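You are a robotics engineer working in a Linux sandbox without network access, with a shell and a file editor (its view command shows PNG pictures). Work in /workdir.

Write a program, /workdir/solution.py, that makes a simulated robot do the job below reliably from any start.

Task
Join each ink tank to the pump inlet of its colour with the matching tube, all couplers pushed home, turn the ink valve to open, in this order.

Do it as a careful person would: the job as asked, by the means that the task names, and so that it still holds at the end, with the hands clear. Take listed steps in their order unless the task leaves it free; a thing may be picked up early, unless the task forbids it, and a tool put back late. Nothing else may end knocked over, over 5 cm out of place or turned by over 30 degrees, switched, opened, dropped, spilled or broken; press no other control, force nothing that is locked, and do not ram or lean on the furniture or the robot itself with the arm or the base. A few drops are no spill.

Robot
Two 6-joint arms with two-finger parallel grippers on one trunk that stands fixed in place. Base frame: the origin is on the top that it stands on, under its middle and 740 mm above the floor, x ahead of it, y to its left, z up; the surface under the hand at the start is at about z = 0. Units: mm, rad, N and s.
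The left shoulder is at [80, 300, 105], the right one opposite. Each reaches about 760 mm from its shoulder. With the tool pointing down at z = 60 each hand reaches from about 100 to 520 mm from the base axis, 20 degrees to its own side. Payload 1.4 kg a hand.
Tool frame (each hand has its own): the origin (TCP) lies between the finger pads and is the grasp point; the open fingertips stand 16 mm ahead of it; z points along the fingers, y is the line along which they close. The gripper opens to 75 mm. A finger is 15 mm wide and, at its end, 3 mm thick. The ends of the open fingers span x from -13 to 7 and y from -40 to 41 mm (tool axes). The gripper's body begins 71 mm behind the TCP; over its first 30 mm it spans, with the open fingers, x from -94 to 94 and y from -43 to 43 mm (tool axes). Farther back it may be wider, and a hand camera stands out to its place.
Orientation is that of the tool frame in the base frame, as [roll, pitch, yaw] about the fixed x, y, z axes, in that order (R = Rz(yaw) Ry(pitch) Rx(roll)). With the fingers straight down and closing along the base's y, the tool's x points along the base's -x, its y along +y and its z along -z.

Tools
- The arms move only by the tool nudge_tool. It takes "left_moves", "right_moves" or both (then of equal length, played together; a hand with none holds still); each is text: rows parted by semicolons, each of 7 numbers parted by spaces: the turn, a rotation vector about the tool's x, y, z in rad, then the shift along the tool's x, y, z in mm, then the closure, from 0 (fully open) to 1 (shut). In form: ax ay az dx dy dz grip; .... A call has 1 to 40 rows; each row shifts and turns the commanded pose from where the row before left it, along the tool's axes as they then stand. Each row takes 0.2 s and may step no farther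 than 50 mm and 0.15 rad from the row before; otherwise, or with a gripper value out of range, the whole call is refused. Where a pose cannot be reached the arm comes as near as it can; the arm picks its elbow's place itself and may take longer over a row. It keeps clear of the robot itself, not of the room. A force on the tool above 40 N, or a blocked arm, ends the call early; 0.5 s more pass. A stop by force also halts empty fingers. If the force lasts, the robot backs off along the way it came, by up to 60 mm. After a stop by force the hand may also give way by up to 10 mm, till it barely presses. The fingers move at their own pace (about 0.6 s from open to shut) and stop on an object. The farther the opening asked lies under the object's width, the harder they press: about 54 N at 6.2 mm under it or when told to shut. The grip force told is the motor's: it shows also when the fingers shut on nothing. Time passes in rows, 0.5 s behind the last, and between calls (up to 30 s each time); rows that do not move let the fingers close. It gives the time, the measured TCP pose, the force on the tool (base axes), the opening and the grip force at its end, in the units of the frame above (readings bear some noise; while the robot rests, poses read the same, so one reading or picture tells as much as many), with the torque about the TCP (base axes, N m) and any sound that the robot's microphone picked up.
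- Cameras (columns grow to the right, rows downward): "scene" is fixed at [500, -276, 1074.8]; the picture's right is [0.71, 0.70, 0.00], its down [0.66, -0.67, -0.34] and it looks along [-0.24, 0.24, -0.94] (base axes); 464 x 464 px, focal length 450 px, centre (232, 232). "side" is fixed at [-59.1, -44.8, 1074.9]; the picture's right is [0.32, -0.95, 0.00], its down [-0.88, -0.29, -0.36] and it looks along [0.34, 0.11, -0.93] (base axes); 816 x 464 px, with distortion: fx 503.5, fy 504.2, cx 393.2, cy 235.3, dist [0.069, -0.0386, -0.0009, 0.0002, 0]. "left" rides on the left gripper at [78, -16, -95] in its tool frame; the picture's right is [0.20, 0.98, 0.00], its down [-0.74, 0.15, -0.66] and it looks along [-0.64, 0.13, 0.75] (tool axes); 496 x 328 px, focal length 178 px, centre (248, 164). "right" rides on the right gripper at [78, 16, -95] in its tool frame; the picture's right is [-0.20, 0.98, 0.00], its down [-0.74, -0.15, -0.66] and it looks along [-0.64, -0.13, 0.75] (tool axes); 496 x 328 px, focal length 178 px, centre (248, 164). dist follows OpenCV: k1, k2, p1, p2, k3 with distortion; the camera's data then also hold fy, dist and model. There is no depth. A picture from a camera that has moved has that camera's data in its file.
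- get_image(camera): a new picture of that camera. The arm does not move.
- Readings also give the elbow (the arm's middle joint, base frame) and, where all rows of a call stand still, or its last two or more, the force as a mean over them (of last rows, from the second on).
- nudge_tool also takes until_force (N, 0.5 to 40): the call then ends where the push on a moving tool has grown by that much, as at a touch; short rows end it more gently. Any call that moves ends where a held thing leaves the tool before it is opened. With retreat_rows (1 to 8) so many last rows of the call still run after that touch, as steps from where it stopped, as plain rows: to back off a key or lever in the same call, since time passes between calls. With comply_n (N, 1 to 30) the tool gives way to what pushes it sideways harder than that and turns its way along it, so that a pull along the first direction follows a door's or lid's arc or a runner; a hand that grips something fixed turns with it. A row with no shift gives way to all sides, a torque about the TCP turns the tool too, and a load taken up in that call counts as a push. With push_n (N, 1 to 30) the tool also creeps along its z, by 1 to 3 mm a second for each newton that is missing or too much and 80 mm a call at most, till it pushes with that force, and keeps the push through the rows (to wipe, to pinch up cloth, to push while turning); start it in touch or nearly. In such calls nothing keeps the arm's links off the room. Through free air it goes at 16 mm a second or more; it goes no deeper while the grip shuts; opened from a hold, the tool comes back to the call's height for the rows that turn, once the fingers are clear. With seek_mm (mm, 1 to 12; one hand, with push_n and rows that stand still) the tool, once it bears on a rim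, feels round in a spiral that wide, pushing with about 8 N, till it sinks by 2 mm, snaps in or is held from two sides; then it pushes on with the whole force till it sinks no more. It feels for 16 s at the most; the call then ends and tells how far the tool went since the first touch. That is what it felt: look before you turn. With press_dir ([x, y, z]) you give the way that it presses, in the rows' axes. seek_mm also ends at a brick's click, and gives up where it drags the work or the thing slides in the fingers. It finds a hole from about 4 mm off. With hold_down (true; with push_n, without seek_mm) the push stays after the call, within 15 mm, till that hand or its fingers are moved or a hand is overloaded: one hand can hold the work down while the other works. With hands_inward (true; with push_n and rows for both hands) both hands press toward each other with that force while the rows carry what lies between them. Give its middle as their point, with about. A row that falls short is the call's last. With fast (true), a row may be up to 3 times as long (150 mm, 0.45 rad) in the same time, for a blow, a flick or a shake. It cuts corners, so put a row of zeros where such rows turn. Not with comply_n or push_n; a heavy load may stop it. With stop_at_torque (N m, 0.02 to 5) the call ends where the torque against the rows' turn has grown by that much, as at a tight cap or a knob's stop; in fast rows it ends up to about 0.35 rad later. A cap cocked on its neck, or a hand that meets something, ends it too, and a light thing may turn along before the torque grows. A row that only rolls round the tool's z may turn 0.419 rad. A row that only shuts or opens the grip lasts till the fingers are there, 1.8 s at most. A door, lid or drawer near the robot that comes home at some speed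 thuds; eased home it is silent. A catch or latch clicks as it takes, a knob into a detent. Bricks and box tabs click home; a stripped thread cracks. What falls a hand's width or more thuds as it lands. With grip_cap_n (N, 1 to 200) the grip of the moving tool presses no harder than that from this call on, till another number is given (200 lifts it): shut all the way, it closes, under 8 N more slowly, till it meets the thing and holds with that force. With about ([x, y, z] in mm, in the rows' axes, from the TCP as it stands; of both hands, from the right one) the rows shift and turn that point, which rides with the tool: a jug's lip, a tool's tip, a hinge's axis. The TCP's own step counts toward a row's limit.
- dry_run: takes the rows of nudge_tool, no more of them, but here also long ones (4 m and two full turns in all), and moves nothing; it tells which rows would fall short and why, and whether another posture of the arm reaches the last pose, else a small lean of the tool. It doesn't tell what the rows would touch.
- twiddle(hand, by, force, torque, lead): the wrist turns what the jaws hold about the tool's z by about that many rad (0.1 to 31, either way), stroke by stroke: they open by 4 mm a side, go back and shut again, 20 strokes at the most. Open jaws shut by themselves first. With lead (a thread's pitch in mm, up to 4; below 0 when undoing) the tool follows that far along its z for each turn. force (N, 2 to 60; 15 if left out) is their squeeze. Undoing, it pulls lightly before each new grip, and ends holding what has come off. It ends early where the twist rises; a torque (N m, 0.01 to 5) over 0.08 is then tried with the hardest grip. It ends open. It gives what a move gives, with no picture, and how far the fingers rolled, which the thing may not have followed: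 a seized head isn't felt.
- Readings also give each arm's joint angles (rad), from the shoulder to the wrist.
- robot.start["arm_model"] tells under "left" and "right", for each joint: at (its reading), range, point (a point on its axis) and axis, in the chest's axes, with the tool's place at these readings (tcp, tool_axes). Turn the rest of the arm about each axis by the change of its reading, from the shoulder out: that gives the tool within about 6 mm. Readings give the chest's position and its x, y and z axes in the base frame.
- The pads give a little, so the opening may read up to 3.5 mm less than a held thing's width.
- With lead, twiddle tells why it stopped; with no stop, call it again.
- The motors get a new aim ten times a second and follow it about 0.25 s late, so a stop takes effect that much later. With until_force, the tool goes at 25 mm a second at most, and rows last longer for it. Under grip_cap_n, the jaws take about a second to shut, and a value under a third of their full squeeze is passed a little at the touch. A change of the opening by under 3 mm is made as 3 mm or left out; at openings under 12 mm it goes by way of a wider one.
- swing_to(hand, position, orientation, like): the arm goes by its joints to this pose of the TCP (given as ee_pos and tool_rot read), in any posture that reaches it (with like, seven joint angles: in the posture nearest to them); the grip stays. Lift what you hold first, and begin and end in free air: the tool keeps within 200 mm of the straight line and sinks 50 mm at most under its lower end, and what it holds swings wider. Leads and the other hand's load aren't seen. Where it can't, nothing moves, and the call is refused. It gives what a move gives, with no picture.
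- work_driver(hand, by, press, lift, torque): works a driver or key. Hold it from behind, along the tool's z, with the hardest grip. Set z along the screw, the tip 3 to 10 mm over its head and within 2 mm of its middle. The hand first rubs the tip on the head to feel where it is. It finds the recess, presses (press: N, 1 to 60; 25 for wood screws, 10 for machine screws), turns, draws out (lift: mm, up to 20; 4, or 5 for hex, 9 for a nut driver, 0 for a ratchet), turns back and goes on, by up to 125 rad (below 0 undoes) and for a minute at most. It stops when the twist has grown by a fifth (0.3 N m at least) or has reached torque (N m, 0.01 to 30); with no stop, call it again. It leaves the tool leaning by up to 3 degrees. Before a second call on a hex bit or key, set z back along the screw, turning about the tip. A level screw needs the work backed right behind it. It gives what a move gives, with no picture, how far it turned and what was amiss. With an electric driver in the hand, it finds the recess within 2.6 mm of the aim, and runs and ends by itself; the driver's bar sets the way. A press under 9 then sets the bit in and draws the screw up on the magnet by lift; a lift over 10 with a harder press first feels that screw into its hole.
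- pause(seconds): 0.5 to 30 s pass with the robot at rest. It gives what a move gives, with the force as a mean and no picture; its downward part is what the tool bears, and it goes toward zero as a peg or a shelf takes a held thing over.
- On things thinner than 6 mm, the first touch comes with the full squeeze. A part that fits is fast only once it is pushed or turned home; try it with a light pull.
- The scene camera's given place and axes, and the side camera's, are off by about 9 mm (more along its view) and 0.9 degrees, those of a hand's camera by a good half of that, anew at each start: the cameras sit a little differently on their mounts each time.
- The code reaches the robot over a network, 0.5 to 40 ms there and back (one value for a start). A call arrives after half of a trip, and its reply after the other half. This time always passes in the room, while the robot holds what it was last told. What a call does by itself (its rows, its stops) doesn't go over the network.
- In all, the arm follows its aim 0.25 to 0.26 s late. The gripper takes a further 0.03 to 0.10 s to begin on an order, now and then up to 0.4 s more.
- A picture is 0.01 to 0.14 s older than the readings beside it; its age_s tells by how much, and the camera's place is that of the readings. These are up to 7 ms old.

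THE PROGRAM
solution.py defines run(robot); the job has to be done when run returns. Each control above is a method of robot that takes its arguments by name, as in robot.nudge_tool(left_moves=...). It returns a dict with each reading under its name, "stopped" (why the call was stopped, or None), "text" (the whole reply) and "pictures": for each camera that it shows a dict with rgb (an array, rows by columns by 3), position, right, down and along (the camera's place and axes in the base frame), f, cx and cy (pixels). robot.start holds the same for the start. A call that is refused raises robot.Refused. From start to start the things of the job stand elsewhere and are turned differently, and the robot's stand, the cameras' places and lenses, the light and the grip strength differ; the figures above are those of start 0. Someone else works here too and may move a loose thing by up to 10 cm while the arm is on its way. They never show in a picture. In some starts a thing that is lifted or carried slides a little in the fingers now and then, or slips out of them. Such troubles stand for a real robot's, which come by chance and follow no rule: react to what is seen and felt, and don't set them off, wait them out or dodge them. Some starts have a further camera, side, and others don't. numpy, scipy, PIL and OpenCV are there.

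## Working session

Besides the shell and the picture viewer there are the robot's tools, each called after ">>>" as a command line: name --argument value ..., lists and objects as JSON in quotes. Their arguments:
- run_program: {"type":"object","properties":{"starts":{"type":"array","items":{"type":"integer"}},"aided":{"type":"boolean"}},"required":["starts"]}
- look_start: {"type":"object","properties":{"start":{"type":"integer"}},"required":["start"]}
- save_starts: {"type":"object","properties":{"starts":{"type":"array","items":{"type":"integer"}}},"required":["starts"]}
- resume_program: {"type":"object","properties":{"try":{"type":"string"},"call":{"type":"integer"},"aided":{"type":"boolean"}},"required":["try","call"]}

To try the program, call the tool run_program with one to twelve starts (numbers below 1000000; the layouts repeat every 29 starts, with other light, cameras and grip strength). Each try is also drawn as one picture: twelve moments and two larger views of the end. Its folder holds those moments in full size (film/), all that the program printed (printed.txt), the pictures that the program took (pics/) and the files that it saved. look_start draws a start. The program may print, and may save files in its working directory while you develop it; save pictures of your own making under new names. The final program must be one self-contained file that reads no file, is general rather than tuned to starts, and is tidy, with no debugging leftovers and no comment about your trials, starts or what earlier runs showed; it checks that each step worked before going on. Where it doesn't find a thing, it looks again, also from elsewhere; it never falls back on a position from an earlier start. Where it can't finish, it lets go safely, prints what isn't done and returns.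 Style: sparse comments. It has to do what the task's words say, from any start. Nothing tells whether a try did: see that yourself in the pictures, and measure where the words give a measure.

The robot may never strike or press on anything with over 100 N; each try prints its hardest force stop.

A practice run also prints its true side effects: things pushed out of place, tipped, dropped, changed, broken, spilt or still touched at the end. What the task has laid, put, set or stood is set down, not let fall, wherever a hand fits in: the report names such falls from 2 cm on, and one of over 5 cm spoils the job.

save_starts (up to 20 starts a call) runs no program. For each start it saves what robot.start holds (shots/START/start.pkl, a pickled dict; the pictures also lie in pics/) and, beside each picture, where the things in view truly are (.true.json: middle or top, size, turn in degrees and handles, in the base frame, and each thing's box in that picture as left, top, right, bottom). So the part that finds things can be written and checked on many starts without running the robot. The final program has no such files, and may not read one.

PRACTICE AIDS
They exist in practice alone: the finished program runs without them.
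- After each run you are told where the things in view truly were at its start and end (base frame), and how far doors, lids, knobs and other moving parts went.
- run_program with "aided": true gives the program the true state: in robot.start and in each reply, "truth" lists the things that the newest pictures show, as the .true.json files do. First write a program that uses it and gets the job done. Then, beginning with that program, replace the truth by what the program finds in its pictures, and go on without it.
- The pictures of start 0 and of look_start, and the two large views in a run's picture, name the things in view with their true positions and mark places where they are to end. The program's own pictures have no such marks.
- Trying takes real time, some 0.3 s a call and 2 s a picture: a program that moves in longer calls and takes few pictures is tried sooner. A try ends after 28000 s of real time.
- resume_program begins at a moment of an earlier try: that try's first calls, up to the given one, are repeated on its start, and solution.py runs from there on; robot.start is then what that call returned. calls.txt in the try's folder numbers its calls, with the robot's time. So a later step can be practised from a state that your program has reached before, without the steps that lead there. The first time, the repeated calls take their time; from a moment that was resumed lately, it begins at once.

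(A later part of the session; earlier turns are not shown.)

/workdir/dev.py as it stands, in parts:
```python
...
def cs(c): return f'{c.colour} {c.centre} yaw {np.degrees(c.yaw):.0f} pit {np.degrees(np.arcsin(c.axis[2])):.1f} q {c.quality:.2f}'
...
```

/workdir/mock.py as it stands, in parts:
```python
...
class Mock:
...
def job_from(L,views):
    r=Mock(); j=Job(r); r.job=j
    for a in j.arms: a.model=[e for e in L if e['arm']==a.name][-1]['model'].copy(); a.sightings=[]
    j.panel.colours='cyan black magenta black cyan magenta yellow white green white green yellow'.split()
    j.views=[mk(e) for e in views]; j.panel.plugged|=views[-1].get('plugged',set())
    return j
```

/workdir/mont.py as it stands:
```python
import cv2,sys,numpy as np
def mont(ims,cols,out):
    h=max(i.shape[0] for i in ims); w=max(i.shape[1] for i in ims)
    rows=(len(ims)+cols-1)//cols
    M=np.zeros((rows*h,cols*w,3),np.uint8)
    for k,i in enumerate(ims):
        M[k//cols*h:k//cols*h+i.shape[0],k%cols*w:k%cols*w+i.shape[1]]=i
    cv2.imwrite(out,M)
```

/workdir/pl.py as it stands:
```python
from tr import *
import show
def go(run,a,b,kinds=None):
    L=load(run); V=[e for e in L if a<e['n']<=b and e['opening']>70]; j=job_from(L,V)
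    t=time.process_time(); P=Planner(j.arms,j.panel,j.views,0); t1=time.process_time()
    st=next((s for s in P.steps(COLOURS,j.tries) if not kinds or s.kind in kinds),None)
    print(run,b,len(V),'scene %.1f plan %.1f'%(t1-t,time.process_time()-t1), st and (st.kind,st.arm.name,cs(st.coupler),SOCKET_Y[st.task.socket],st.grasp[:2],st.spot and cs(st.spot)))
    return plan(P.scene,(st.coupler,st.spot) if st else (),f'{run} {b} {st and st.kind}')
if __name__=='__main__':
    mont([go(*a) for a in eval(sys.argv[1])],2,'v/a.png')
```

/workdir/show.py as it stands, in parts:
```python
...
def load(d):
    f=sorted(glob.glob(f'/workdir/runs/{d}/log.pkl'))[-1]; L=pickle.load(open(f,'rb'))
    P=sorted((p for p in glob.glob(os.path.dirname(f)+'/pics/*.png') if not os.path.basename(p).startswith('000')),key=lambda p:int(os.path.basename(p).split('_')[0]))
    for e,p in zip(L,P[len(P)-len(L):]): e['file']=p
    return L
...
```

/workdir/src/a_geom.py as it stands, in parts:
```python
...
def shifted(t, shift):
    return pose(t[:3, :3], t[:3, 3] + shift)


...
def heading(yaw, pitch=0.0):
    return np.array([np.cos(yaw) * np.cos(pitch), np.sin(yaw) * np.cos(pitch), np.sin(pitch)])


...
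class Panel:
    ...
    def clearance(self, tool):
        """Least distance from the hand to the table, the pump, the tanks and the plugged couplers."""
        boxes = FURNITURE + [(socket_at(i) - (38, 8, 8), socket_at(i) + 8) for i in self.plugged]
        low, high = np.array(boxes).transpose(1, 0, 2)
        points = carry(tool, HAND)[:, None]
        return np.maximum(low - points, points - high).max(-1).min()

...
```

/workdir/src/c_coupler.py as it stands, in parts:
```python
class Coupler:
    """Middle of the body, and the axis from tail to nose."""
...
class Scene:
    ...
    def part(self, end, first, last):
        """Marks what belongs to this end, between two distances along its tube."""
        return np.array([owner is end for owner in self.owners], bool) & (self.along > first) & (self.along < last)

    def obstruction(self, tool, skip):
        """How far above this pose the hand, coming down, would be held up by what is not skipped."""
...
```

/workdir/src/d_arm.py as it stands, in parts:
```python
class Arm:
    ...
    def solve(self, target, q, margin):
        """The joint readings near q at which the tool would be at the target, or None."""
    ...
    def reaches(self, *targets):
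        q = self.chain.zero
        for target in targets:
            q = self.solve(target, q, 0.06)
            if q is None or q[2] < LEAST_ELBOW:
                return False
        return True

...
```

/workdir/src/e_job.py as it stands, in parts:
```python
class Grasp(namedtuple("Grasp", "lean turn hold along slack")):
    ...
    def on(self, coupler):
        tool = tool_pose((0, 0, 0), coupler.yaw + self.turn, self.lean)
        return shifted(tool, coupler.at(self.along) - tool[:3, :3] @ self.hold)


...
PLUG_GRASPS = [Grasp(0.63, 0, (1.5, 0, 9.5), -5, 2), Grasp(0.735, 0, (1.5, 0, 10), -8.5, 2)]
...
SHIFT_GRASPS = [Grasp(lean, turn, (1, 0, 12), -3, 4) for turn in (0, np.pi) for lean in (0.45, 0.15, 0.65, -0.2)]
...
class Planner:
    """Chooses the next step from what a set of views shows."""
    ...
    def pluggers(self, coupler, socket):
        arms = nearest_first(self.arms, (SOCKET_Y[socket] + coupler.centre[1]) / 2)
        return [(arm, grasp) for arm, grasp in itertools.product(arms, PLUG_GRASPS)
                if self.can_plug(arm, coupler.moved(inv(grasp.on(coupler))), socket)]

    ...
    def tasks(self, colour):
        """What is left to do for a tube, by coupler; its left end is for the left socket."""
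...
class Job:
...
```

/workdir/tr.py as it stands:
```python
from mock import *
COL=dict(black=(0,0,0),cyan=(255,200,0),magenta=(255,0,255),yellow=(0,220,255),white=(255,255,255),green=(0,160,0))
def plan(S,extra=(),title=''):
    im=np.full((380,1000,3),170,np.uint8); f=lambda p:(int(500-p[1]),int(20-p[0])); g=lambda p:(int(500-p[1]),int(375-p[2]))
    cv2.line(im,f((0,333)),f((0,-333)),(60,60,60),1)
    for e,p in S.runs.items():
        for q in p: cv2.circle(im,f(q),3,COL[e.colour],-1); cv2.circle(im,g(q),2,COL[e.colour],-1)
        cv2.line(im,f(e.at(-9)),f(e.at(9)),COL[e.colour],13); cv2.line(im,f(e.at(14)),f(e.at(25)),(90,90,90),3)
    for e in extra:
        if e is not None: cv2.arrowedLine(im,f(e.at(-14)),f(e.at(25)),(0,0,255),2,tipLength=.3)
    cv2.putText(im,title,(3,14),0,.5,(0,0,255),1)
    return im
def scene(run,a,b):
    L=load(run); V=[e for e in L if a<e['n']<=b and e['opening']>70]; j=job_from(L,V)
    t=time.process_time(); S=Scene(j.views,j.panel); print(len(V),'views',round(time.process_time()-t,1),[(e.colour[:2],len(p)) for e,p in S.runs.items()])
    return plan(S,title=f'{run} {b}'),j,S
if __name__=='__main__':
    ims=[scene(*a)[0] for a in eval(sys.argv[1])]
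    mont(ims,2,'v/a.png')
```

View /workdir/v/a.png

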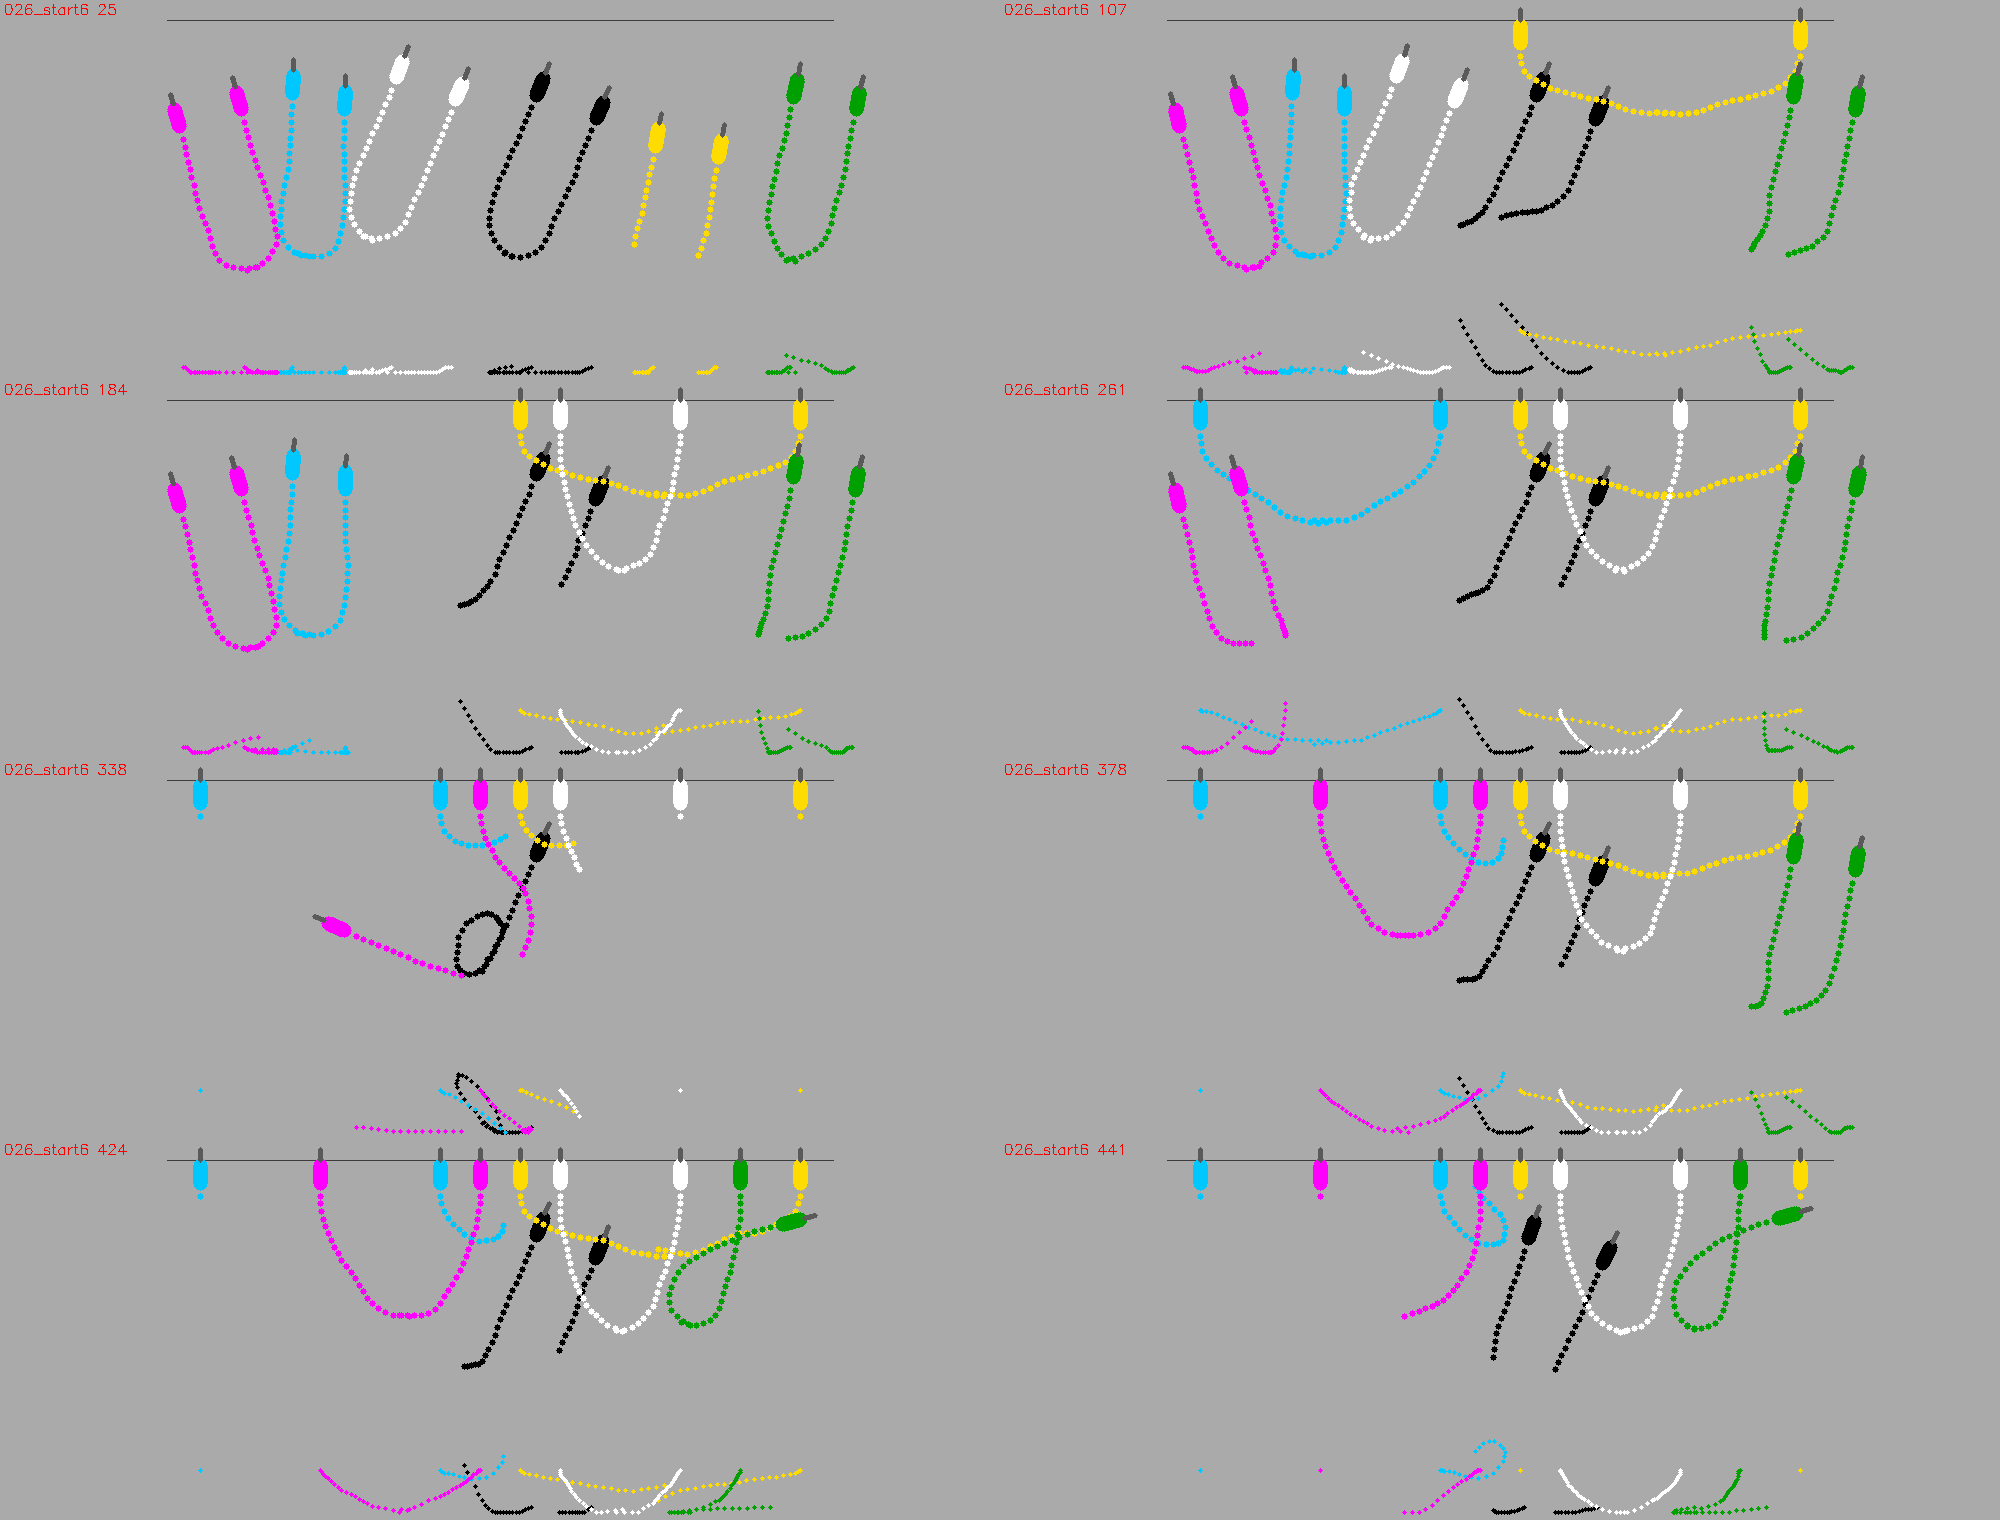

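```bash
cd /workdir; cat > rm.py <<'E'
from mock import *
r=Mock(); j=Job(r); r.job=j
a=j.arms[0]
print(a.chain.points.round(), a.chain.low.round(2), a.chain.high.round(2), a.chain.zero.round(2))
yaws=np.radians([-60,-30,0,30,60])
for G in (PLUG_GRASPS[0],PLUG_GRASPS[1],SHIFT_GRASPS[1]):
  print(G)
  print('      '+' '.join(f'{y:5d}' for y in range(600,-251,-50)))
  for x in range(330,120,-20):
    row=[]
    for y in range(600,-251,-50):
        s=''
        for yaw in yaws:
            t=G.on(Coupler('black',(x-435,y,7.5),heading(yaw)))
            s+='#' if a.reaches(t,shifted(t,Z*50)) else '.'
        row.append(s)
    print(f'{x:4d}  '+' '.join(row))
E
python3 rm.py
```

```text
[[ 60. 300.  64.]
 [ 80. 300. 105.]
 [100. 300. 368.]
 [352. 297. 371.]
 [391. 297. 296.]
 [351. 297. 261.]] [-2.6 -1.5  0.  -1.5  0.  -2.1] [3.  2.1 3.  1.5 3.1 2.1] [0.  0.1 1.7 1.4 1.6 0. ]
Grasp(lean=0.63, turn=0, hold=(1.5, 0, 9.5), along=-5, slack=2)
        600   550   500   450   400   350   300   250   200   150   100    50     0   -50  -100  -150  -200  -250
 330  .#### .#### ##### ##### ##### ##### ##### ##### ##### ##### ##### ####. ####. ####. ###.. ###.. ##... .....
 310  .#### .#### .#### ##### ##### ##### ##### ##### ##### ##### ####. ####. ####. ####. ###.. ###.. ##... #....
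 290  .#### .#### .#### ##### ##### ##### ##### ##### ##### ##### ####. ####. ####. ####. ###.. ###.. ##... #....
 270  .#### .#### .#### .#### ##### ##### ##### ##### ##### ####. ####. ####. ####. ####. ###.. ###.. ##... #....
 250  .#### .#### .#### .#### ##### ##### ##### ##### ##### ####. ####. ####. ####. ####. ###.. ###.. ##... #....
 230  .#### .#### .#### .#### .#### ##### ##### ##### ####. ####. ####. ####. ####. ####. ###.. ###.. ##... #....
 210  .#### .#### .#### .#### .#### ##### ##### ##### ####. ####. ####. ####. ####. ####. ###.. ###.. ##... ##...
 190  .#### .#### .#### .#### .#### ##### ##### ##### ####. ####. ####. ####. ####. ####. ###.. ###.. ##... ##...
 170  ..### ..### .#### .#### .#### .#### ##### ####. ####. ####. ####. ###.. ###.. ###.. ###.. ###.. ##... ##...
 150  ..### ..### ..### ..### .#### .#### .#.#. ####. ####. ###.. ###.. ###.. ###.. ###.. ###.. ###.. ##... ##...
 130  ..### ..### ..### ..### ..### ..... ..... ..... ###.. ###.. ###.. ###.. ###.. ###.. ###.. ###.. ##... ##...
Grasp(lean=0.735, turn=0, hold=(1.5, 0, 10), along=-8.5, slack=2)
        600   550   500   450   400   350   300   250   200   150   100    50     0   -50  -100  -150  -200  -250
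 330  .#### .#### .#### ##### ##### ##### ##### ##### ##### ##### ####. ####. ####. ####. ###.. ###.. ##... ##...
 310  .#### .#### .#### ##### ##### ##### ##### ##### ##### ##### ####. ####. ####. ####. ###.. ###.. ##... ##...
 290  .#### .#### .#### .#### ##### ##### ##### ##### ##### ####. ####. ####. ####. ####. ###.. ###.. ##... ##...
 270  .#### .#### .#### .#### ##### ##### ##### ##### ##### ####. ####. ####. ####. ####. ###.. ###.. ##... ##...
 250  .#### .#### .#### .#### .#### ##### ##### ##### ####. ####. ####. ####. ####. ####. ###.. ###.. ##... ##...
 230  .#### .#### .#### .#### .#### ##### ##### ##### ####. ####. ####. ####. ####. ###.. ###.. ###.. ##... ##...
 210  .#### .#### .#### .#### .#### .#### ##### ####. ####. ####. ####. ####. ####. ###.. ###.. ###.. ##... ##...
 190  ..### ..### .#### .#### .#### .#### ##.## ####. ####. ####. ####. ###.. ###.. ###.. ###.. ###.. ##... ##...
 170  ..### ..### ..### ..### .#### .##.# .#.#. #.##. ####. ###.. ###.. ###.. ###.. ###.. ###.. ###.. ##... ##...
 150  ..### ..### ..### ..### ..### ..... ..... ..... ###.. ###.. ###.. ###.. ###.. ###.. ###.. ###.. ##... ##...
 130  ..### ..### ..### ..### ..##. ..... ..... ..... .##.. ###.. ###.. ###.. ###.. ###.. ###.. ###.. ##... ##...
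Grasp(lean=0.15, turn=0, hold=(1, 0, 12), along=-3, slack=4)
        600   550   500   450   400   350   300   250   200   150   100    50     0   -50  -100  -150  -200  -250
 330  ##### ##### ##### ##### ##### ##### ##### ##### ##### ##### ##### ##### ##### ##### ..... ..... ..... .....
 310  ##### ##### ##### ##### ##### ##### ##### ##### ##### ##### ##### ##### ##### ##### ###.. ..... ..... .....
 290  ##### ##### ##### ##### ##### ##### ##### ##### ##### ##### ##### ##### ##### ####. ####. ..... ..... .....
 270  ##### ##### ##### ##### ##### ##### ##### ##### ##### ##### ##### ##### ##### ####. ####. ..... ..... .....
 250  .#### ##### ##### ##### ##### ##### ##### ##### ##### ##### ##### ##### ####. ####. ####. ..... ..... .....
 230  .#### ##### ##### ##### ##### ##### ##### ##### ##### ##### ##### ##### ####. ####. ####. ..... ..... .....
 210  .#### .#### ##### ##### ##### ##### ##### ##### ##### ##### ##### ####. ####. ####. ####. ###.. ..... .....
 190  .#### .#### ##### ##### ##### ##### ##### ##### ##### ##### ##### ####. ####. ####. ####. ###.. ..... .....
 170  .#### .#### .#### ##### ##### ##### ##### ##### ##### ##### ####. ####. ####. ####. ####. ###.. ..... .....
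 150  .#### .#### .#### .#### ##### ##### ##### ##### ##### ####. ####. ####. ####. ####. ####. ####. ..... .....
 130  .#### .#### .#### .#### ##### ##### ##### ##### ##### ####. ####. ####. ####. ####. ####. ####. ..... .....
```

View /workdir/runs/026_start12/film.png

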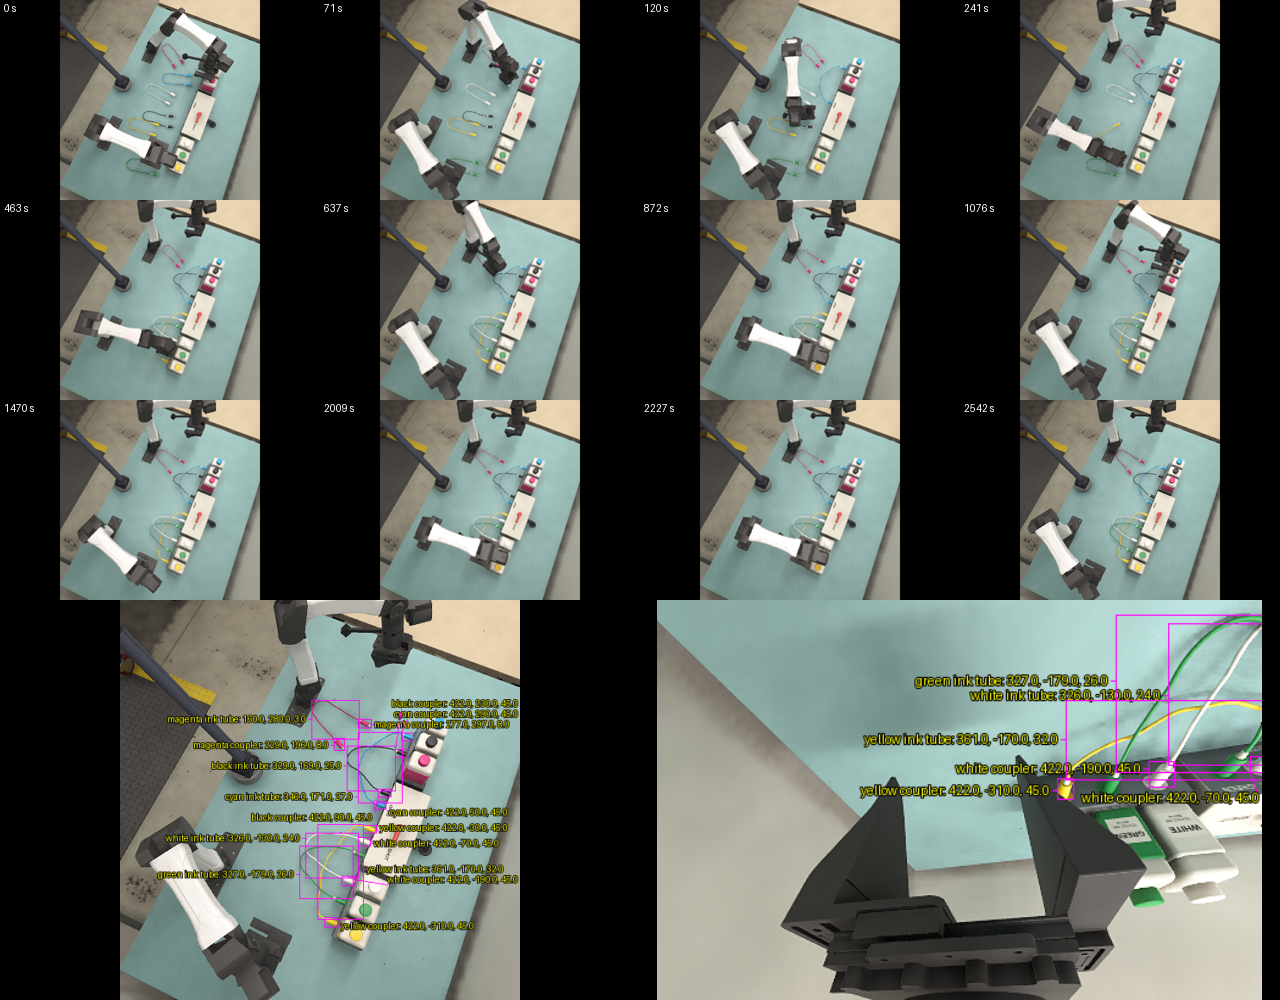

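```bash
cd /workdir; grep "STEP\|option magenta" runs/026_start12/out.txt | cut -c1-200 | sed -n '18,60p'; python3 - <<'E'
from pl import *
L=load('026_start12'); ns=[e['n'] for e in L]; print(ns[-30:])
V=[e for e in L if e['opening']>70][-8:]; j=job_from(L,V)
P=Planner(j.arms,j.panel,j.views,0)
for end,task in P.tasks('magenta').items():
    print(cs(end),task)
    for arm,g in P.pluggers(end,task.socket):
        t=g.on(end); print(arm.name,g.lean,P.scene.obstruction(t,P.scene.part(end,-99,30)),P.panel.clearance(t),arm.reaches(t,shifted(t,Z*50)), arm.solve(t,arm.chain.zero,0).round(2)*57.3)
E
grep -n "dry_run" runs/026_start12/calls.txt | sed -n 12,30p
```

```text
[333]  option magenta [-159.4  309.     7.8] yaw -34 pit 0.2 q 2.88 to 180.0 cost 91
[333]  option magenta [-174.8  266.5    7.7] yaw -26 pit 0.1 q 2.60 to 20.0 cost 17
[335] STEP plug right green [ -54.  -327.5    7.7] yaw 15 pit -0.1 q 3.45 to -100.0 (0.735, 0) None t 392.9
[364] STEP plug right green [-120.1 -289.5    7.7] yaw -64 pit 0.1 q 3.02 to -240.0 (0.735, 0) None t 438.3
[403]  option magenta [-159.2  308.9    7.7] yaw -35 pit 0.1 q 2.75 to 180.0 cost 91
[403]  option magenta [-174.8  266.4    7.7] yaw -25 pit 0.2 q 2.42 to 20.0 cost 17
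[407] STEP shift left magenta [-174.8  266.4    7.7] yaw -25 pit 0.2 q 2.42 to 20.0 (0.15, 0) magenta [-205.   208.9    7.5] yaw -27 pit 0.0 q 0.00 t 485.5
[424]  option magenta [-156.9  308.     7.6] yaw -14 pit 0.1 q 2.98 to 180.0 cost 101
[424]  option magenta [-205.9  207.8    7.5] yaw -30 pit 0.1 q 1.99 to 20.0 cost 28
[428] STEP shift left magenta [-205.9  207.8    7.5] yaw -30 pit 0.1 q 1.99 to 20.0 (0.15, 0) magenta [-205.   208.     7.5] yaw -27 pit 0.0 q 0.00 t 505.8
[445]  option magenta [-156.9  307.8    7.6] yaw -13 pit -0.1 q 2.77 to 180.0 cost 111
[445]  option magenta [-205.6  207.7    7.5] yaw -27 pit 0.2 q 2.01 to 20.0 cost 37
[450] STEP shift left magenta [-205.6  207.7    7.5] yaw -27 pit 0.2 q 2.01 to 20.0 (0.15, 0) magenta [-205.   207.8    7.5] yaw -27 pit 0.0 q 0.00 t 524.6
[478]  option magenta [-156.8  307.2    7.8] yaw -12 pit -0.0 q 3.12 to 180.0 cost 122
[478]  option magenta [-208.   208.8    7.5] yaw -28 pit 0.0 q 0.88 to 20.0 cost 47
[487] STEP shift left magenta [-208.   208.8    7.5] yaw -28 pit 0.0 q 0.88 to 20.0 (0.15, 0) magenta [-205.   207.2    7.5] yaw -27 pit 0.0 q 0.00 t 548.2
[515]  option magenta [-156.7  307.2    7.7] yaw -12 pit 0.0 q 3.07 to 180.0 cost 131
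[515]  option magenta [-206.7  205.6    7.5] yaw -28 pit -0.0 q 0.84 to 20.0 cost 57
[524] STEP shift left magenta [-206.7  205.6    7.5] yaw -28 pit -0.0 q 0.84 to 20.0 (0.15, 0) magenta [-205.   207.2    7.5] yaw -27 pit 0.0 q 0.00 t 584.0
[553]  option magenta [-156.1  306.9    8. ] yaw -11 pit -0.0 q 2.70 to 180.0 cost 142
[553]  option magenta [-210.4  209.3    7.5] yaw -28 pit 0.0 q 0.81 to 20.0 cost 67
[562] STEP shift left magenta [-210.4  209.3    7.5] yaw -28 pit 0.0 q 0.81 to 20.0 (0.15, 0) magenta [-205.   206.9    7.5] yaw -27 pit 0.0 q 0.00 t 620.3
[590]  option magenta [-156.9  307.3    7.7] yaw -11 pit 0.1 q 2.78 to 180.0 cost 151
[590]  option magenta [-205.1  204.9    7.5] yaw -27 pit -0.0 q 0.85 to 20.0 cost 78
[602] STEP shift left magenta [-205.1  204.9    7.5] yaw -27 pit -0.0 q 0.85 to 20.0 (0.15, 0) magenta [-205.   207.3    7.5] yaw -27 pit 0.0 q 0.00 t 655.9
[630]  option magenta [-157.   307.1    7.7] yaw -11 pit -0.0 q 2.99 to 180.0 cost 162
[630]  option magenta [-207.4  207.8    7.5] yaw -27 pit -0.0 q 0.85 to 20.0 cost 87
[642] STEP shift left magenta [-207.4  207.8    7.5] yaw -27 pit -0.0 q 0.85 to 20.0 (0.15, 0) magenta [-205.   207.1    7.5] yaw -27 pit 0.0 q 0.00 t 691.6
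[670]  option magenta [-156.9  307.1    7.7] yaw -11 pit 0.0 q 3.20 to 180.0 cost 171
[670]  option magenta [-206.   206.1    7.5] yaw -29 pit 0.0 q 0.93 to 20.0 cost 97
[682] STEP shift left magenta [-206.   206.1    7.5] yaw -29 pit 0.0 q 0.93 to 20.0 (0.15, 0) magenta [-205.   207.1    7.5] yaw -27 pit 0.0 q 0.00 t 727.1
[711]  option magenta [-157.   307.1    7.8] yaw -11 pit -0.1 q 2.93 to 180.0 cost 182
[711]  option magenta [-207.7  207.9    7.5] yaw -27 pit 0.0 q 0.86 to 20.0 cost 107
[723] STEP shift left magenta [-207.7  207.9    7.5] yaw -27 pit 0.0 q 0.86 to 20.0 (0.15, 0) magenta [-205.   207.1    7.5] yaw -27 pit 0.0 q 0.00 t 763.5
[751]  option magenta [-156.9  307.1    7.8] yaw -10 pit -0.1 q 3.20 to 180.0 cost 192
[751]  option magenta [-208.1  207.8    7.5] yaw -27 pit -0.0 q 0.88 to 20.0 cost 117
[763] STEP shift left magenta [-208.1  207.8    7.5] yaw -27 pit -0.0 q 0.88 to 20.0 (0.15, 0) magenta [-205.   207.1    7.5] yaw -27 pit 0.0 q 0.00 t 799.1
[791]  option magenta [-157.1  307.     7.8] yaw -10 pit -0.2 q 2.86 to 180.0 cost 201
[791]  option magenta [-206.3  206.4    7.5] yaw -26 pit -0.0 q 0.86 to 20.0 cost 127
[803] STEP shift left magenta [-206.3  206.4    7.5] yaw -26 pit -0.0 q 0.86 to 20.0 (0.15, 0) magenta [-205.   207.     7.5] yaw -27 pit 0.0 q 0.00 t 833.8
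[831]  option magenta [-157.3  307.2    7.8] yaw -10 pit -0.0 q 2.78 to 180.0 cost 212
[831]  option magenta [-208.7  208.2    7.5] yaw -27 pit 0.0 q 0.83 to 20.0 cost 137
[843] STEP shift left magenta [-208.7  208.2    7.5] yaw -27 pit 0.0 q 0.83 to 20.0 (0.15, 0) magenta [-205.   207.2    7.5] yaw -27 pit 0.0 q 0.00 t 868.6
[2587, 2589, 2591, 2593, 2596, 2598, 2600, 2602, 2616, 2618, 2627, 2629, 2631, 2633, 2636, 2638, 2640, 2642, 2656, 2658, 2667, 2669, 2671, 2673, 2676, 2678, 2680, 2682, 2696, 2698]
magenta [-158.8  306.5    7.8] yaw -9 pit 0.0 q 2.93 Task(socket=2, side=1, anchor=array([-204.5,  205.8,    7.5]), tied=False)
left 0.735 0.0 7.637503919032483 True [ -5.2 -43.  163.3  19.5  80.2  -9.2]
magenta [-204.5  205.8    7.5] yaw -28 pit -0.0 q 0.89 Task(socket=5, side=-1, anchor=array([-158.8,  306.5,    7.8]), tied=False)
left 0.63 0.0 6.774959301119653 True [ 30.9 -41.3 160.4  25.8  91.7   4. ]
left 0.735 0.0 7.372547590498602 True [ 32.1 -51.  165.6  24.6  92.3   4. ]
404:404 486.6 s dry_run
405:405 486.6 s dry_run
406:406 486.9 s dry_run
407:407 486.9 s dry_run
425:425 506.4 s dry_run
426:426 506.4 s dry_run
427:427 506.6 s dry_run
428:428 506.6 s dry_run
446:446 525.4 s dry_run
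447:447 525.4 s dry_run
448:448 525.5 s dry_run
449:449 525.6 s dry_run
450:450 525.6 s dry_run
480:480 560.4 s dry_run
481:481 560.5 s dry_run
482:482 560.5 s dry_run
483:483 560.7 s dry_run
484:484 560.7 s dry_run
485:485 560.7 s dry_runTraceback (most recent call last):
  File "<stdin>", line 8, in <module>
AttributeError: 'NoneType' object has no attribute 'round'
```

```bash
cd /workdir; python3 show.py 026_start6 "[265,267,273,275,280,287,319,334,428,437,444,446]" None 1 x; cp v/a.png v/b.png; grep "STEP\|TROUBLE\| seat " runs/026_start0/out.txt | cut -c1-190;  grep "STEP\|TROUBLE" runs/026_start3/out.txt | cut -c1-190; grep "STEP\|TROUBLE\|None" runs/026_start4/out.txt | cut -c1-190
```

```text
[27] STEP plug right yellow [-107.  -233.     7.4] yaw -23 pit -0.0 q 7.75 to -300.0 (0.735, 0) None t 14.5
[58] STEP plug right yellow [ -78.9 -178.3    7.6] yaw 34 pit -0.1 q 2.29 to -20.0 (0.63, 0) None t 68.8
[99] STEP plug right green [ -44.3 -330.4    7.6] yaw 9 pit -0.1 q 3.53 to -100.0 (0.735, 0) None t 109.0
[128] STEP plug right green [-124.2 -287.6    7.4] yaw -66 pit 0.1 q 3.12 to -240.0 (0.735, 0) None t 155.7
[169] STEP plug right white [-54.3  39.5   7.5] yaw -1 pit -0.4 q 5.85 to -180.0 (0.735, 0) None t 196.0
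[201] STEP plug right white [-90.   66.    7.5] yaw 51 pit 0.2 q 3.74 to -60.0 (0.63, 0) None t 240.7
[241] STEP plug left magenta [-75.2 260.9   7.6] yaw -9 pit -0.0 q 4.31 to 20.0 (0.63, 0) None t 298.9
[277] STEP plug left magenta [-137.5  200.1    7.5] yaw 62 pit 0.1 q 2.44 to 180.0 (0.735, 0) None t 341.4
[319] STEP shift right cyan [-123.9  -86.5    7.9] yaw -29 pit -1.7 q 3.02 to 60.0 (0.45, 0) cyan [-125.   -25.1    7.5] yaw -24 pit 0.0 q 0.00 t 392.5
[339] STEP plug left cyan [-121.9  -26.5    7.7] yaw -9 pit 0.8 q 1.48 to 60.0 (0.63, 0) None t 384.3
[369] STEP shift left cyan [-164.   147.7    7.5] yaw 76 pit -0.7 q 1.79 to 300.0 (0.15, 0) cyan [-125.   200.     7.5] yaw 24 pit 0.0 q 0.00 t 451.6
[405] STEP plug left cyan [-122.2  202.8    7.6] yaw 57 pit 0.4 q 1.69 to 300.0 (0.735, 0) None t 486.6
[447] STEP plug right black [-123.6 -122.9    7.1] yaw 1 pit 0.6 q 0.96 to 100.0 (0.735, 0) None t 550.2
[539] STEP tug left black [-74.4  25.1   3. ] yaw -32 pit 0.0 q 0.00 to 240.0 (0.65, 0) black [-219.1  194.     6. ] yaw 26 pit 0.0 q 0.00 t 665.3
[549] TROUBLE the left arm was stopped: stopped in row 14 (left hand): the arm was blocked; the commanded pose is now the measured one
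[556] STEP shift left black [-139.8  138.     8.1] yaw 41 pit -0.6 q 2.64 to 240.0 (0.45, 0) black [-165.   220.     7.5] yaw 26 pit 0.0 q 0.00 t 692.5
[574] STEP plug left black [-169.9  187.8    7.6] yaw 52 pit -0.1 q 2.71 to 240.0 (0.735, 0) None t 713.0
[634]   seat 0 cyan -1.5 0
[634]   seat 1 black -1.75 0
[634]   seat 2 magenta -1.25 0
[634]   seat 3 black -2.5 0
[634]   seat 4 cyan -0.75 0
[634]   seat 5 magenta 0.25 0
[634]   seat 6 yellow -1.0 0
[634]   seat 7 white 0.25 0
[640]   seat 8 green None 3
[643] TROUBLE the right arm was stopped: stopped in row 6 (right hand): the force on the tool passed its limit at 46 N (the readings are from after the stop); the commanded pose is now the m
[662] STEP tug right green [-61.9  58.2  30.1] yaw 18 pit -7.6 q 0.00 to -100.0 (0.65, 0) green [-178.4 -107.3    6. ] yaw 27 pit 0.0 q 0.00 t 807.3
[697] STEP tug right green [-69.2 -11.1  15.3] yaw -47 pit -42.2 q 0.00 to -100.0 (0.45, 0) green [-173.1 -104.6    6. ] yaw 27 pit 0.0 q 0.00 t 854.2
[704] TROUBLE the right arm was stopped: stopped in row 1 (right hand): the held thing left the tool; the commanded pose is now the measured one
[729] STEP tug right green [-74.  -12.6  11.8] yaw -39 pit -23.2 q 0.00 to -100.0 (0.45, 0) green [-173.1 -104.6    6. ] yaw 27 pit 0.0 q 0.00 t 896.4
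[736] TROUBLE the right arm was stopped: stopped in row 1 (right hand): the held thing left the tool; the commanded pose is now the measured one
[755] STEP tug right green [-61.1  -1.5   7. ] yaw -28 pit -21.5 q 0.00 to -100.0 (0.65, 0) green [-158.8  -97.3    6. ] yaw 27 pit 0.0 q 0.00 t 929.7
[783] STEP tug left green [-79.3  59.8  16.4] yaw -13 pit -22.5 q 0.00 to -100.0 (0.45, 0) green [-173.1 -104.6    6. ] yaw 27 pit 0.0 q 0.00 t 978.4
[26] STEP plug left cyan [-70.5 169.4   7.4] yaw -8 pit 0.4 q 4.61 to 60.0 (0.63, 0) None t 24.8
[56] STEP plug left cyan [-78.3 219.8   7.5] yaw 45 pit -0.0 q 0.71 to 300.0 (0.735, 0) None t 62.5
[109] STEP plug left black [-75.4 -29.5   7.4] yaw 3 pit -0.1 q 5.09 to 240.0 (0.735, 0) None t 117.0
[139] STEP plug left black [-141.3   27.     7.3] yaw -76 pit -0.5 q 1.78 to 100.0 (0.735, 0) None t 167.0
[180] STEP plug right yellow [-137.2 -121.5    7.5] yaw 9 pit -0.3 q 3.87 to -20.0 (0.63, 0) None t 216.7
[209] STEP plug right yellow [-120.4 -181.6    7.5] yaw -58 pit -0.1 q 3.32 to -300.0 (0.735, 0) None t 250.2
[251] STEP shift right green [-180.5 -272.7    7.6] yaw 24 pit 0.3 q 2.13 to -100.0 (0.15, 0) green [-145.  -230.7    7.5] yaw 21 pit 0.0 q 0.00 t 290.4
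[269] STEP plug right green [-146.7 -333.4    7.6] yaw 0 pit 0.1 q 3.37 to -240.0 (0.735, 0) None t 322.9
[272] TROUBLE the right arm was stopped: out of reach
[279] STEP plug right green [-145.8 -333.3    7.3] yaw 0 pit 0.2 q 3.52 to -240.0 (0.735, 0) None t 335.6
[282] TROUBLE the right arm was stopped: out of reach
[300] STEP plug left magenta [-148.6  260.4    7.6] yaw -2 pit -0.1 q 3.52 to 20.0 (0.63, 0) None t 360.0
[337] STEP shift left magenta [-171.   212.8    7.5] yaw 72 pit -0.0 q 1.77 to 180.0 (0.45, 0) magenta [-85.  180.    7.5] yaw 46 pit 0.0 q 0.00 t 403.2
[355] STEP plug left magenta [-85.4 180.8   7.7] yaw 49 pit -0.2 q 2.41 to 180.0 (0.735, 0) None t 425.6
[396] STEP plug right green [-146.1 -333.2    7.7] yaw 0 pit 0.0 q 3.69 to -240.0 (0.735, 0) None t 474.6
[399] TROUBLE the right arm was stopped: out of reach
[418] STEP shift right green [-146.3 -333.     7.8] yaw -0 pit -0.1 q 3.38 to -240.0 (0.45, 0) green [-125.  -328.5    7.5] yaw -19 pit 0.0 q 0.00 t 491.8
[449] STEP plug right green [-124.  -327.3    7.7] yaw -4 pit -0.2 q 4.43 to -240.0 (0.735, 0) None t 530.2
[478] STEP plug right green [ -43.7 -177.6    7.5] yaw 8 pit 0.2 q 3.37 to -100.0 (0.735, 0) None t 574.9
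[491] TROUBLE the green coupler does not sit well in the fingers
[498] STEP plug right green [ -44.8 -170.4    7.5] yaw 10 pit 0.0 q 2.49 to -100.0 (0.735, 0) None t 601.0
[512] TROUBLE the green coupler does not sit well in the fingers
[519] STEP shift right green [ -46.7 -164.5    7.5] yaw 11 pit 0.1 q 2.52 to -100.0 (0.65, 0) green [-145.  -100.     7.5] yaw 26 pit 0.0 q 0.00 t 627.2
[549] STEP shift right green [-77.8 -84.8   7.7] yaw 46 pit 0.6 q 3.35 to -100.0 (0.45, 0) green [-145.  -100.     7.5] yaw 26 pit 0.0 q 0.00 t 653.7
[580] STEP shift right green [-116.3  -85.5    7.5] yaw 58 pit 0.1 q 4.79 to -100.0 (0.45, 0) green [-145.  -100.     7.5] yaw 26 pit 0.0 q 0.00 t 693.5
[611] STEP plug right green [-143.8  -98.     7.4] yaw 64 pit -0.0 q 2.35 to -100.0 (0.735, 0) None t 733.4
[652] STEP tug left white [-128.6   50.5    3. ] yaw -10 pit 0.0 q 0.00 to -180.0 (0.45, 0) white [-180.8    8.1    6. ] yaw -22 pit 0.0 q 0.00 t 794.2
[669] STEP plug right white [-54.1  -5.7   7.5] yaw -5 pit -0.0 q 2.17 to -180.0 (0.735, 0) None t 786.0
[701] STEP plug right white [-80.2  59.4   7.5] yaw 49 pit -0.0 q 2.34 to -60.0 (0.63, 0) None t 850.2
[795] STEP shift left magenta [-87.4 -95.5   7.7] yaw -74 pit -0.0 q 2.05 to 20.0 (0.45, 0) magenta [-105.    20.     7.5] yaw -25 pit 0.0 q 0.00 t 972.1
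[814] STEP plug left magenta [-99.7  18.7   7.4] yaw -41 pit -0.1 q 2.94 to 20.0 (0.63, 0) None t 996.1
[854] STEP tug right yellow [ -48.9 -293.9   33.6] yaw -36 pit -13.9 q 0.00 to -300.0 (0.65, 0) yellow [-150.5 -240.6    6. ] yaw -37 pit 0.0 q 0.00 t 1041.7
[860] TROUBLE the right arm was stopped: stopped in row 1 (right hand): the held thing left the tool; the commanded pose is now the measured one
[885] STEP tug right yellow [ -46.8 -296.6   30.7] yaw -31 pit -18.3 q 0.00 to -300.0 (0.65, 0) yellow [-150.5 -240.6    6. ] yaw -37 pit 0.0 q 0.00 t 1069.0
[894] TROUBLE the right arm was stopped: stopped in row 4 (right hand): the held thing left the tool; the commanded pose is now the measured one
[919] STEP tug right yellow [ -49.1 -295.5   37.9] yaw -33 pit -15.3 q 0.00 to -300.0 (0.65, 0) yellow [-150.5 -240.6    6. ] yaw -37 pit 0.0 q 0.00 t 1109.7
[927] TROUBLE the right arm was stopped: stopped in row 9 (right hand): the held thing left the tool; the commanded pose is now the measured one
[946] STEP plug right yellow [-111.  -258.     7.6] yaw -24 pit -0.2 q 3.91 to -300.0 (0.735, 0) None t 1145.5
[27] STEP plug right cyan [-142.8  138.8    7.7] yaw -9 pit 0.0 q 4.61 to 60.0 (0.63, 0) None t 14.4
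[75] STEP shift left cyan [-126.6  202.     7.4] yaw 57 pit 0.0 q 1.70 to 300.0 (0.45, 0) cyan [-125.   200.     7.5] yaw 24 pit 0.0 q 0.00 t 82.4
[93] STEP shift left cyan [-122.4  207.2    7.5] yaw 57 pit -0.0 q 0.65 to 300.0 (0.45, 0) cyan [-125.   200.     7.5] yaw 24 pit 0.0 q 0.00 t 117.5
[129] STEP shift left cyan [-122.8  205.3    7.5] yaw 59 pit -0.0 q 1.06 to 300.0 (0.45, 0) cyan [-125.   200.     7.5] yaw 24 pit 0.0 q 0.00 t 152.5
[159] STEP tug left cyan [-137.8  177.2    3. ] yaw 59 pit 0.0 q 0.00 to 300.0 (0.45, 0) cyan [-179.8  164.7    6. ] yaw 24 pit 0.0 q 0.00 t 192.8
[186] STEP plug right black [-61.3 -29.4   7.1] yaw 1 pit -0.2 q 6.75 to 240.0 (0.735, 0) None t 240.6
[216] STEP plug left black [-167.4  -24.5    7.7] yaw -89 pit -0.4 q 3.64 to 100.0 (0.735, 0) None t 232.5
[229] TROUBLE the black coupler does not sit well in the fingers
[238] STEP plug left black [-164.2  -19.5    7.8] yaw -92 pit -0.4 q 3.60 to 100.0 (0.735, 0) None t 310.2
[251] TROUBLE the black coupler does not sit well in the fingers
[260] STEP shift left black [-161.1  -13.9    7.8] yaw -90 pit -0.5 q 3.46 to 100.0 (0.45, 0) black [-105.   140.     7.5] yaw -17 pit 0.0 q 0.00 t 351.1
[290] STEP plug left black [-80.4 124.    7.1] yaw -30 pit -0.2 q 6.75 to 100.0 (0.735, 0) None t 390.8
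[330] STEP plug right white [-44.1  25.6   7.9] yaw 1 pit 0.6 q 4.79 to -180.0 (0.735, 0) None t 451.3
[359] STEP plug right white [-109.1   38.9    7.8] yaw 58 pit -0.5 q 3.39 to -60.0 (0.63, 0) None t 487.9
[400] STEP plug right yellow [-121.4  -18.3    7.5] yaw 13 pit -0.6 q 3.50 to -20.0 (0.63, 0) None t 527.9
[429] STEP plug right yellow [-117.2 -131.7    7.5] yaw -52 pit -0.1 q 3.34 to -300.0 (0.735, 0) None t 574.5
[472] STEP plug right green [ -89.9 -310.8    7.7] yaw -26 pit 0.0 q 4.78 to -100.0 (0.735, 0) None t 616.5
[501] STEP plug right green [-146.2 -288.1    7.6] yaw -72 pit -0.1 q 3.00 to -240.0 (0.735, 0) None t 663.7
[534] TROUBLE the right hand does not hold the coupler
[552] STEP plug left magenta [-124.1  278.5    7.6] yaw 2 pit 0.1 q 3.91 to 20.0 (0.63, 0) None t 726.2
[582] STEP shift right magenta [-166.   260.7    7.7] yaw 83 pit -0.1 q 2.78 to 180.0 (0.45, 0) magenta [-85.  180.    7.5] yaw 23 pit 0.0 q 0.00 t 717.7
[590] TROUBLE the right hand does not hold the coupler
[599] STEP shift right magenta [-171.3  254.     7.5] yaw 91 pit 0.0 q 2.76 to 180.0 (0.45, 0) magenta [-85.  200.    7.5] yaw 26 pit 0.0 q 0.00 t 782.4
[619] STEP plug left magenta [-88.8 201.1   7.5] yaw 40 pit 0.2 q 2.27 to 180.0 (0.735, 0) None t 821.2
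[659] STEP shift right cyan [-155.7  220.9    7.6] yaw 78 pit -0.2 q 1.23 to 300.0 (0.45, 0) cyan [-125.   220.     7.5] yaw 27 pit 0.0 q 0.00 t 868.1
[688] STEP tug left cyan [-157.2  188.2    3. ] yaw 58 pit 0.3 q 0.00 to 300.0 (0.45, 0) cyan [-144.7  236.7    6. ] yaw 30 pit 0.0 q 0.00 t 904.4
[716] STEP tug right cyan [-158.   210.7    3. ] yaw 77 pit 6.4 q 0.00 to 300.0 (0.45, 0) cyan [-114.9  202.4    6. ] yaw 51 pit 0.0 q 0.00 t 940.1
[744] STEP plug left cyan [-92.1 225.5   7.5] yaw 55 pit 0.0 q 1.30 to 300.0 (0.735, 0) None t 975.8
[758] TROUBLE the cyan coupler does not sit well in the fingers
[777] STEP shift left cyan [-100.   222.1    7.7] yaw 38 pit 0.1 q 1.20 to 300.0 (0.45, 0) cyan [-105.   280.     7.5] yaw 33 pit 0.0 q 0.00 t 1011.8
[807] STEP plug left cyan [-105.1  277.7    7.5] yaw 47 pit 0.0 q 1.45 to 300.0 (0.735, 0) None t 1048.1
[849] TROUBLE the right arm was stopped: stopped in row 6 (right hand): the force on the tool passed its limit at 42 N (the readings are from after the stop); the commanded pose is now the m
[873]   seat 10 green None 3
[879]   seat 11 yellow None 3
[898] STEP plug right green [ -25.1 -234.7    7.7] yaw -14 pit 0.2 q 4.56 to -240.0 (0.735, 0) None t 1157.2
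[939] STEP tug right yellow [ -44.1 -296.2   22.6] yaw -28 pit -25.4 q 0.00 to -300.0 (0.65, 0) yellow [-150.5 -240.6    6. ] yaw -37 pit 0.0 q 0.00 t 1207.7
[947] TROUBLE the right arm was stopped: stopped in row 4 (right hand): the held thing left the tool; the commanded pose is now the measured one
[972] STEP tug right yellow [ -46.7 -296.7   38.3] yaw -23 pit -16.6 q 0.00 to -300.0 (0.65, 0) yellow [-150.5 -240.6    6. ] yaw -37 pit 0.0 q 0.00 t 1248.2
[981] TROUBLE the right arm was stopped: stopped in row 3 (right hand): the held thing left the tool; the commanded pose is now the measured one
[1006] STEP tug right yellow [ -48.5 -297.5   38.1] yaw -15 pit -21.1 q 0.00 to -300.0 (0.65, 0) yellow [-150.5 -240.6    6. ] yaw -37 pit 0.0 q 0.00 t 1289.2
[1035] STEP tug right yellow [ -61.  -290.9   40.9] yaw -33 pit 12.2 q 0.00 to -300.0 (0.45, 0) yellow [-163.2 -231.     6. ] yaw -37 pit 0.0 q 0.00 t 1327.0
[1063] STEP tug right yellow [ -55.2 -295.    42.5] yaw -25 pit -6.1 q 0.00 to -300.0 (0.65, 0) yellow [-156.8 -235.8    6. ] yaw -37 pit 0.0 q 0.00 t 1363.3
[1091] STEP tug right yellow [ -48.  -295.6   35.8] yaw -22 pit -21.7 q 0.00 to -300.0 (0.65, 0) yellow [-150.5 -240.6    6. ] yaw -37 pit 0.0 q 0.00 t 1400.2
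[1119] STEP tug right yellow [ -47.7 -296.1   35.6] yaw -20 pit -22.2 q 0.00 to -300.0 (0.65, 0) yellow [-150.5 -240.6    6. ] yaw -37 pit 0.0 q 0.00 t 1437.7
[1147] STEP tug right yellow [ -63.4 -289.7   39.8] yaw -31 pit 14.4 q 0.00 to -300.0 (0.45, 0) yellow [-163.2 -231.     6. ] yaw -37 pit 0.0 q 0.00 t 1474.7
[1175] STEP plug right yellow [-105.7 -240.1    7.9] yaw 1 pit 0.5 q 4.10 to -300.0 (0.735, 0) None t 1511.7
```

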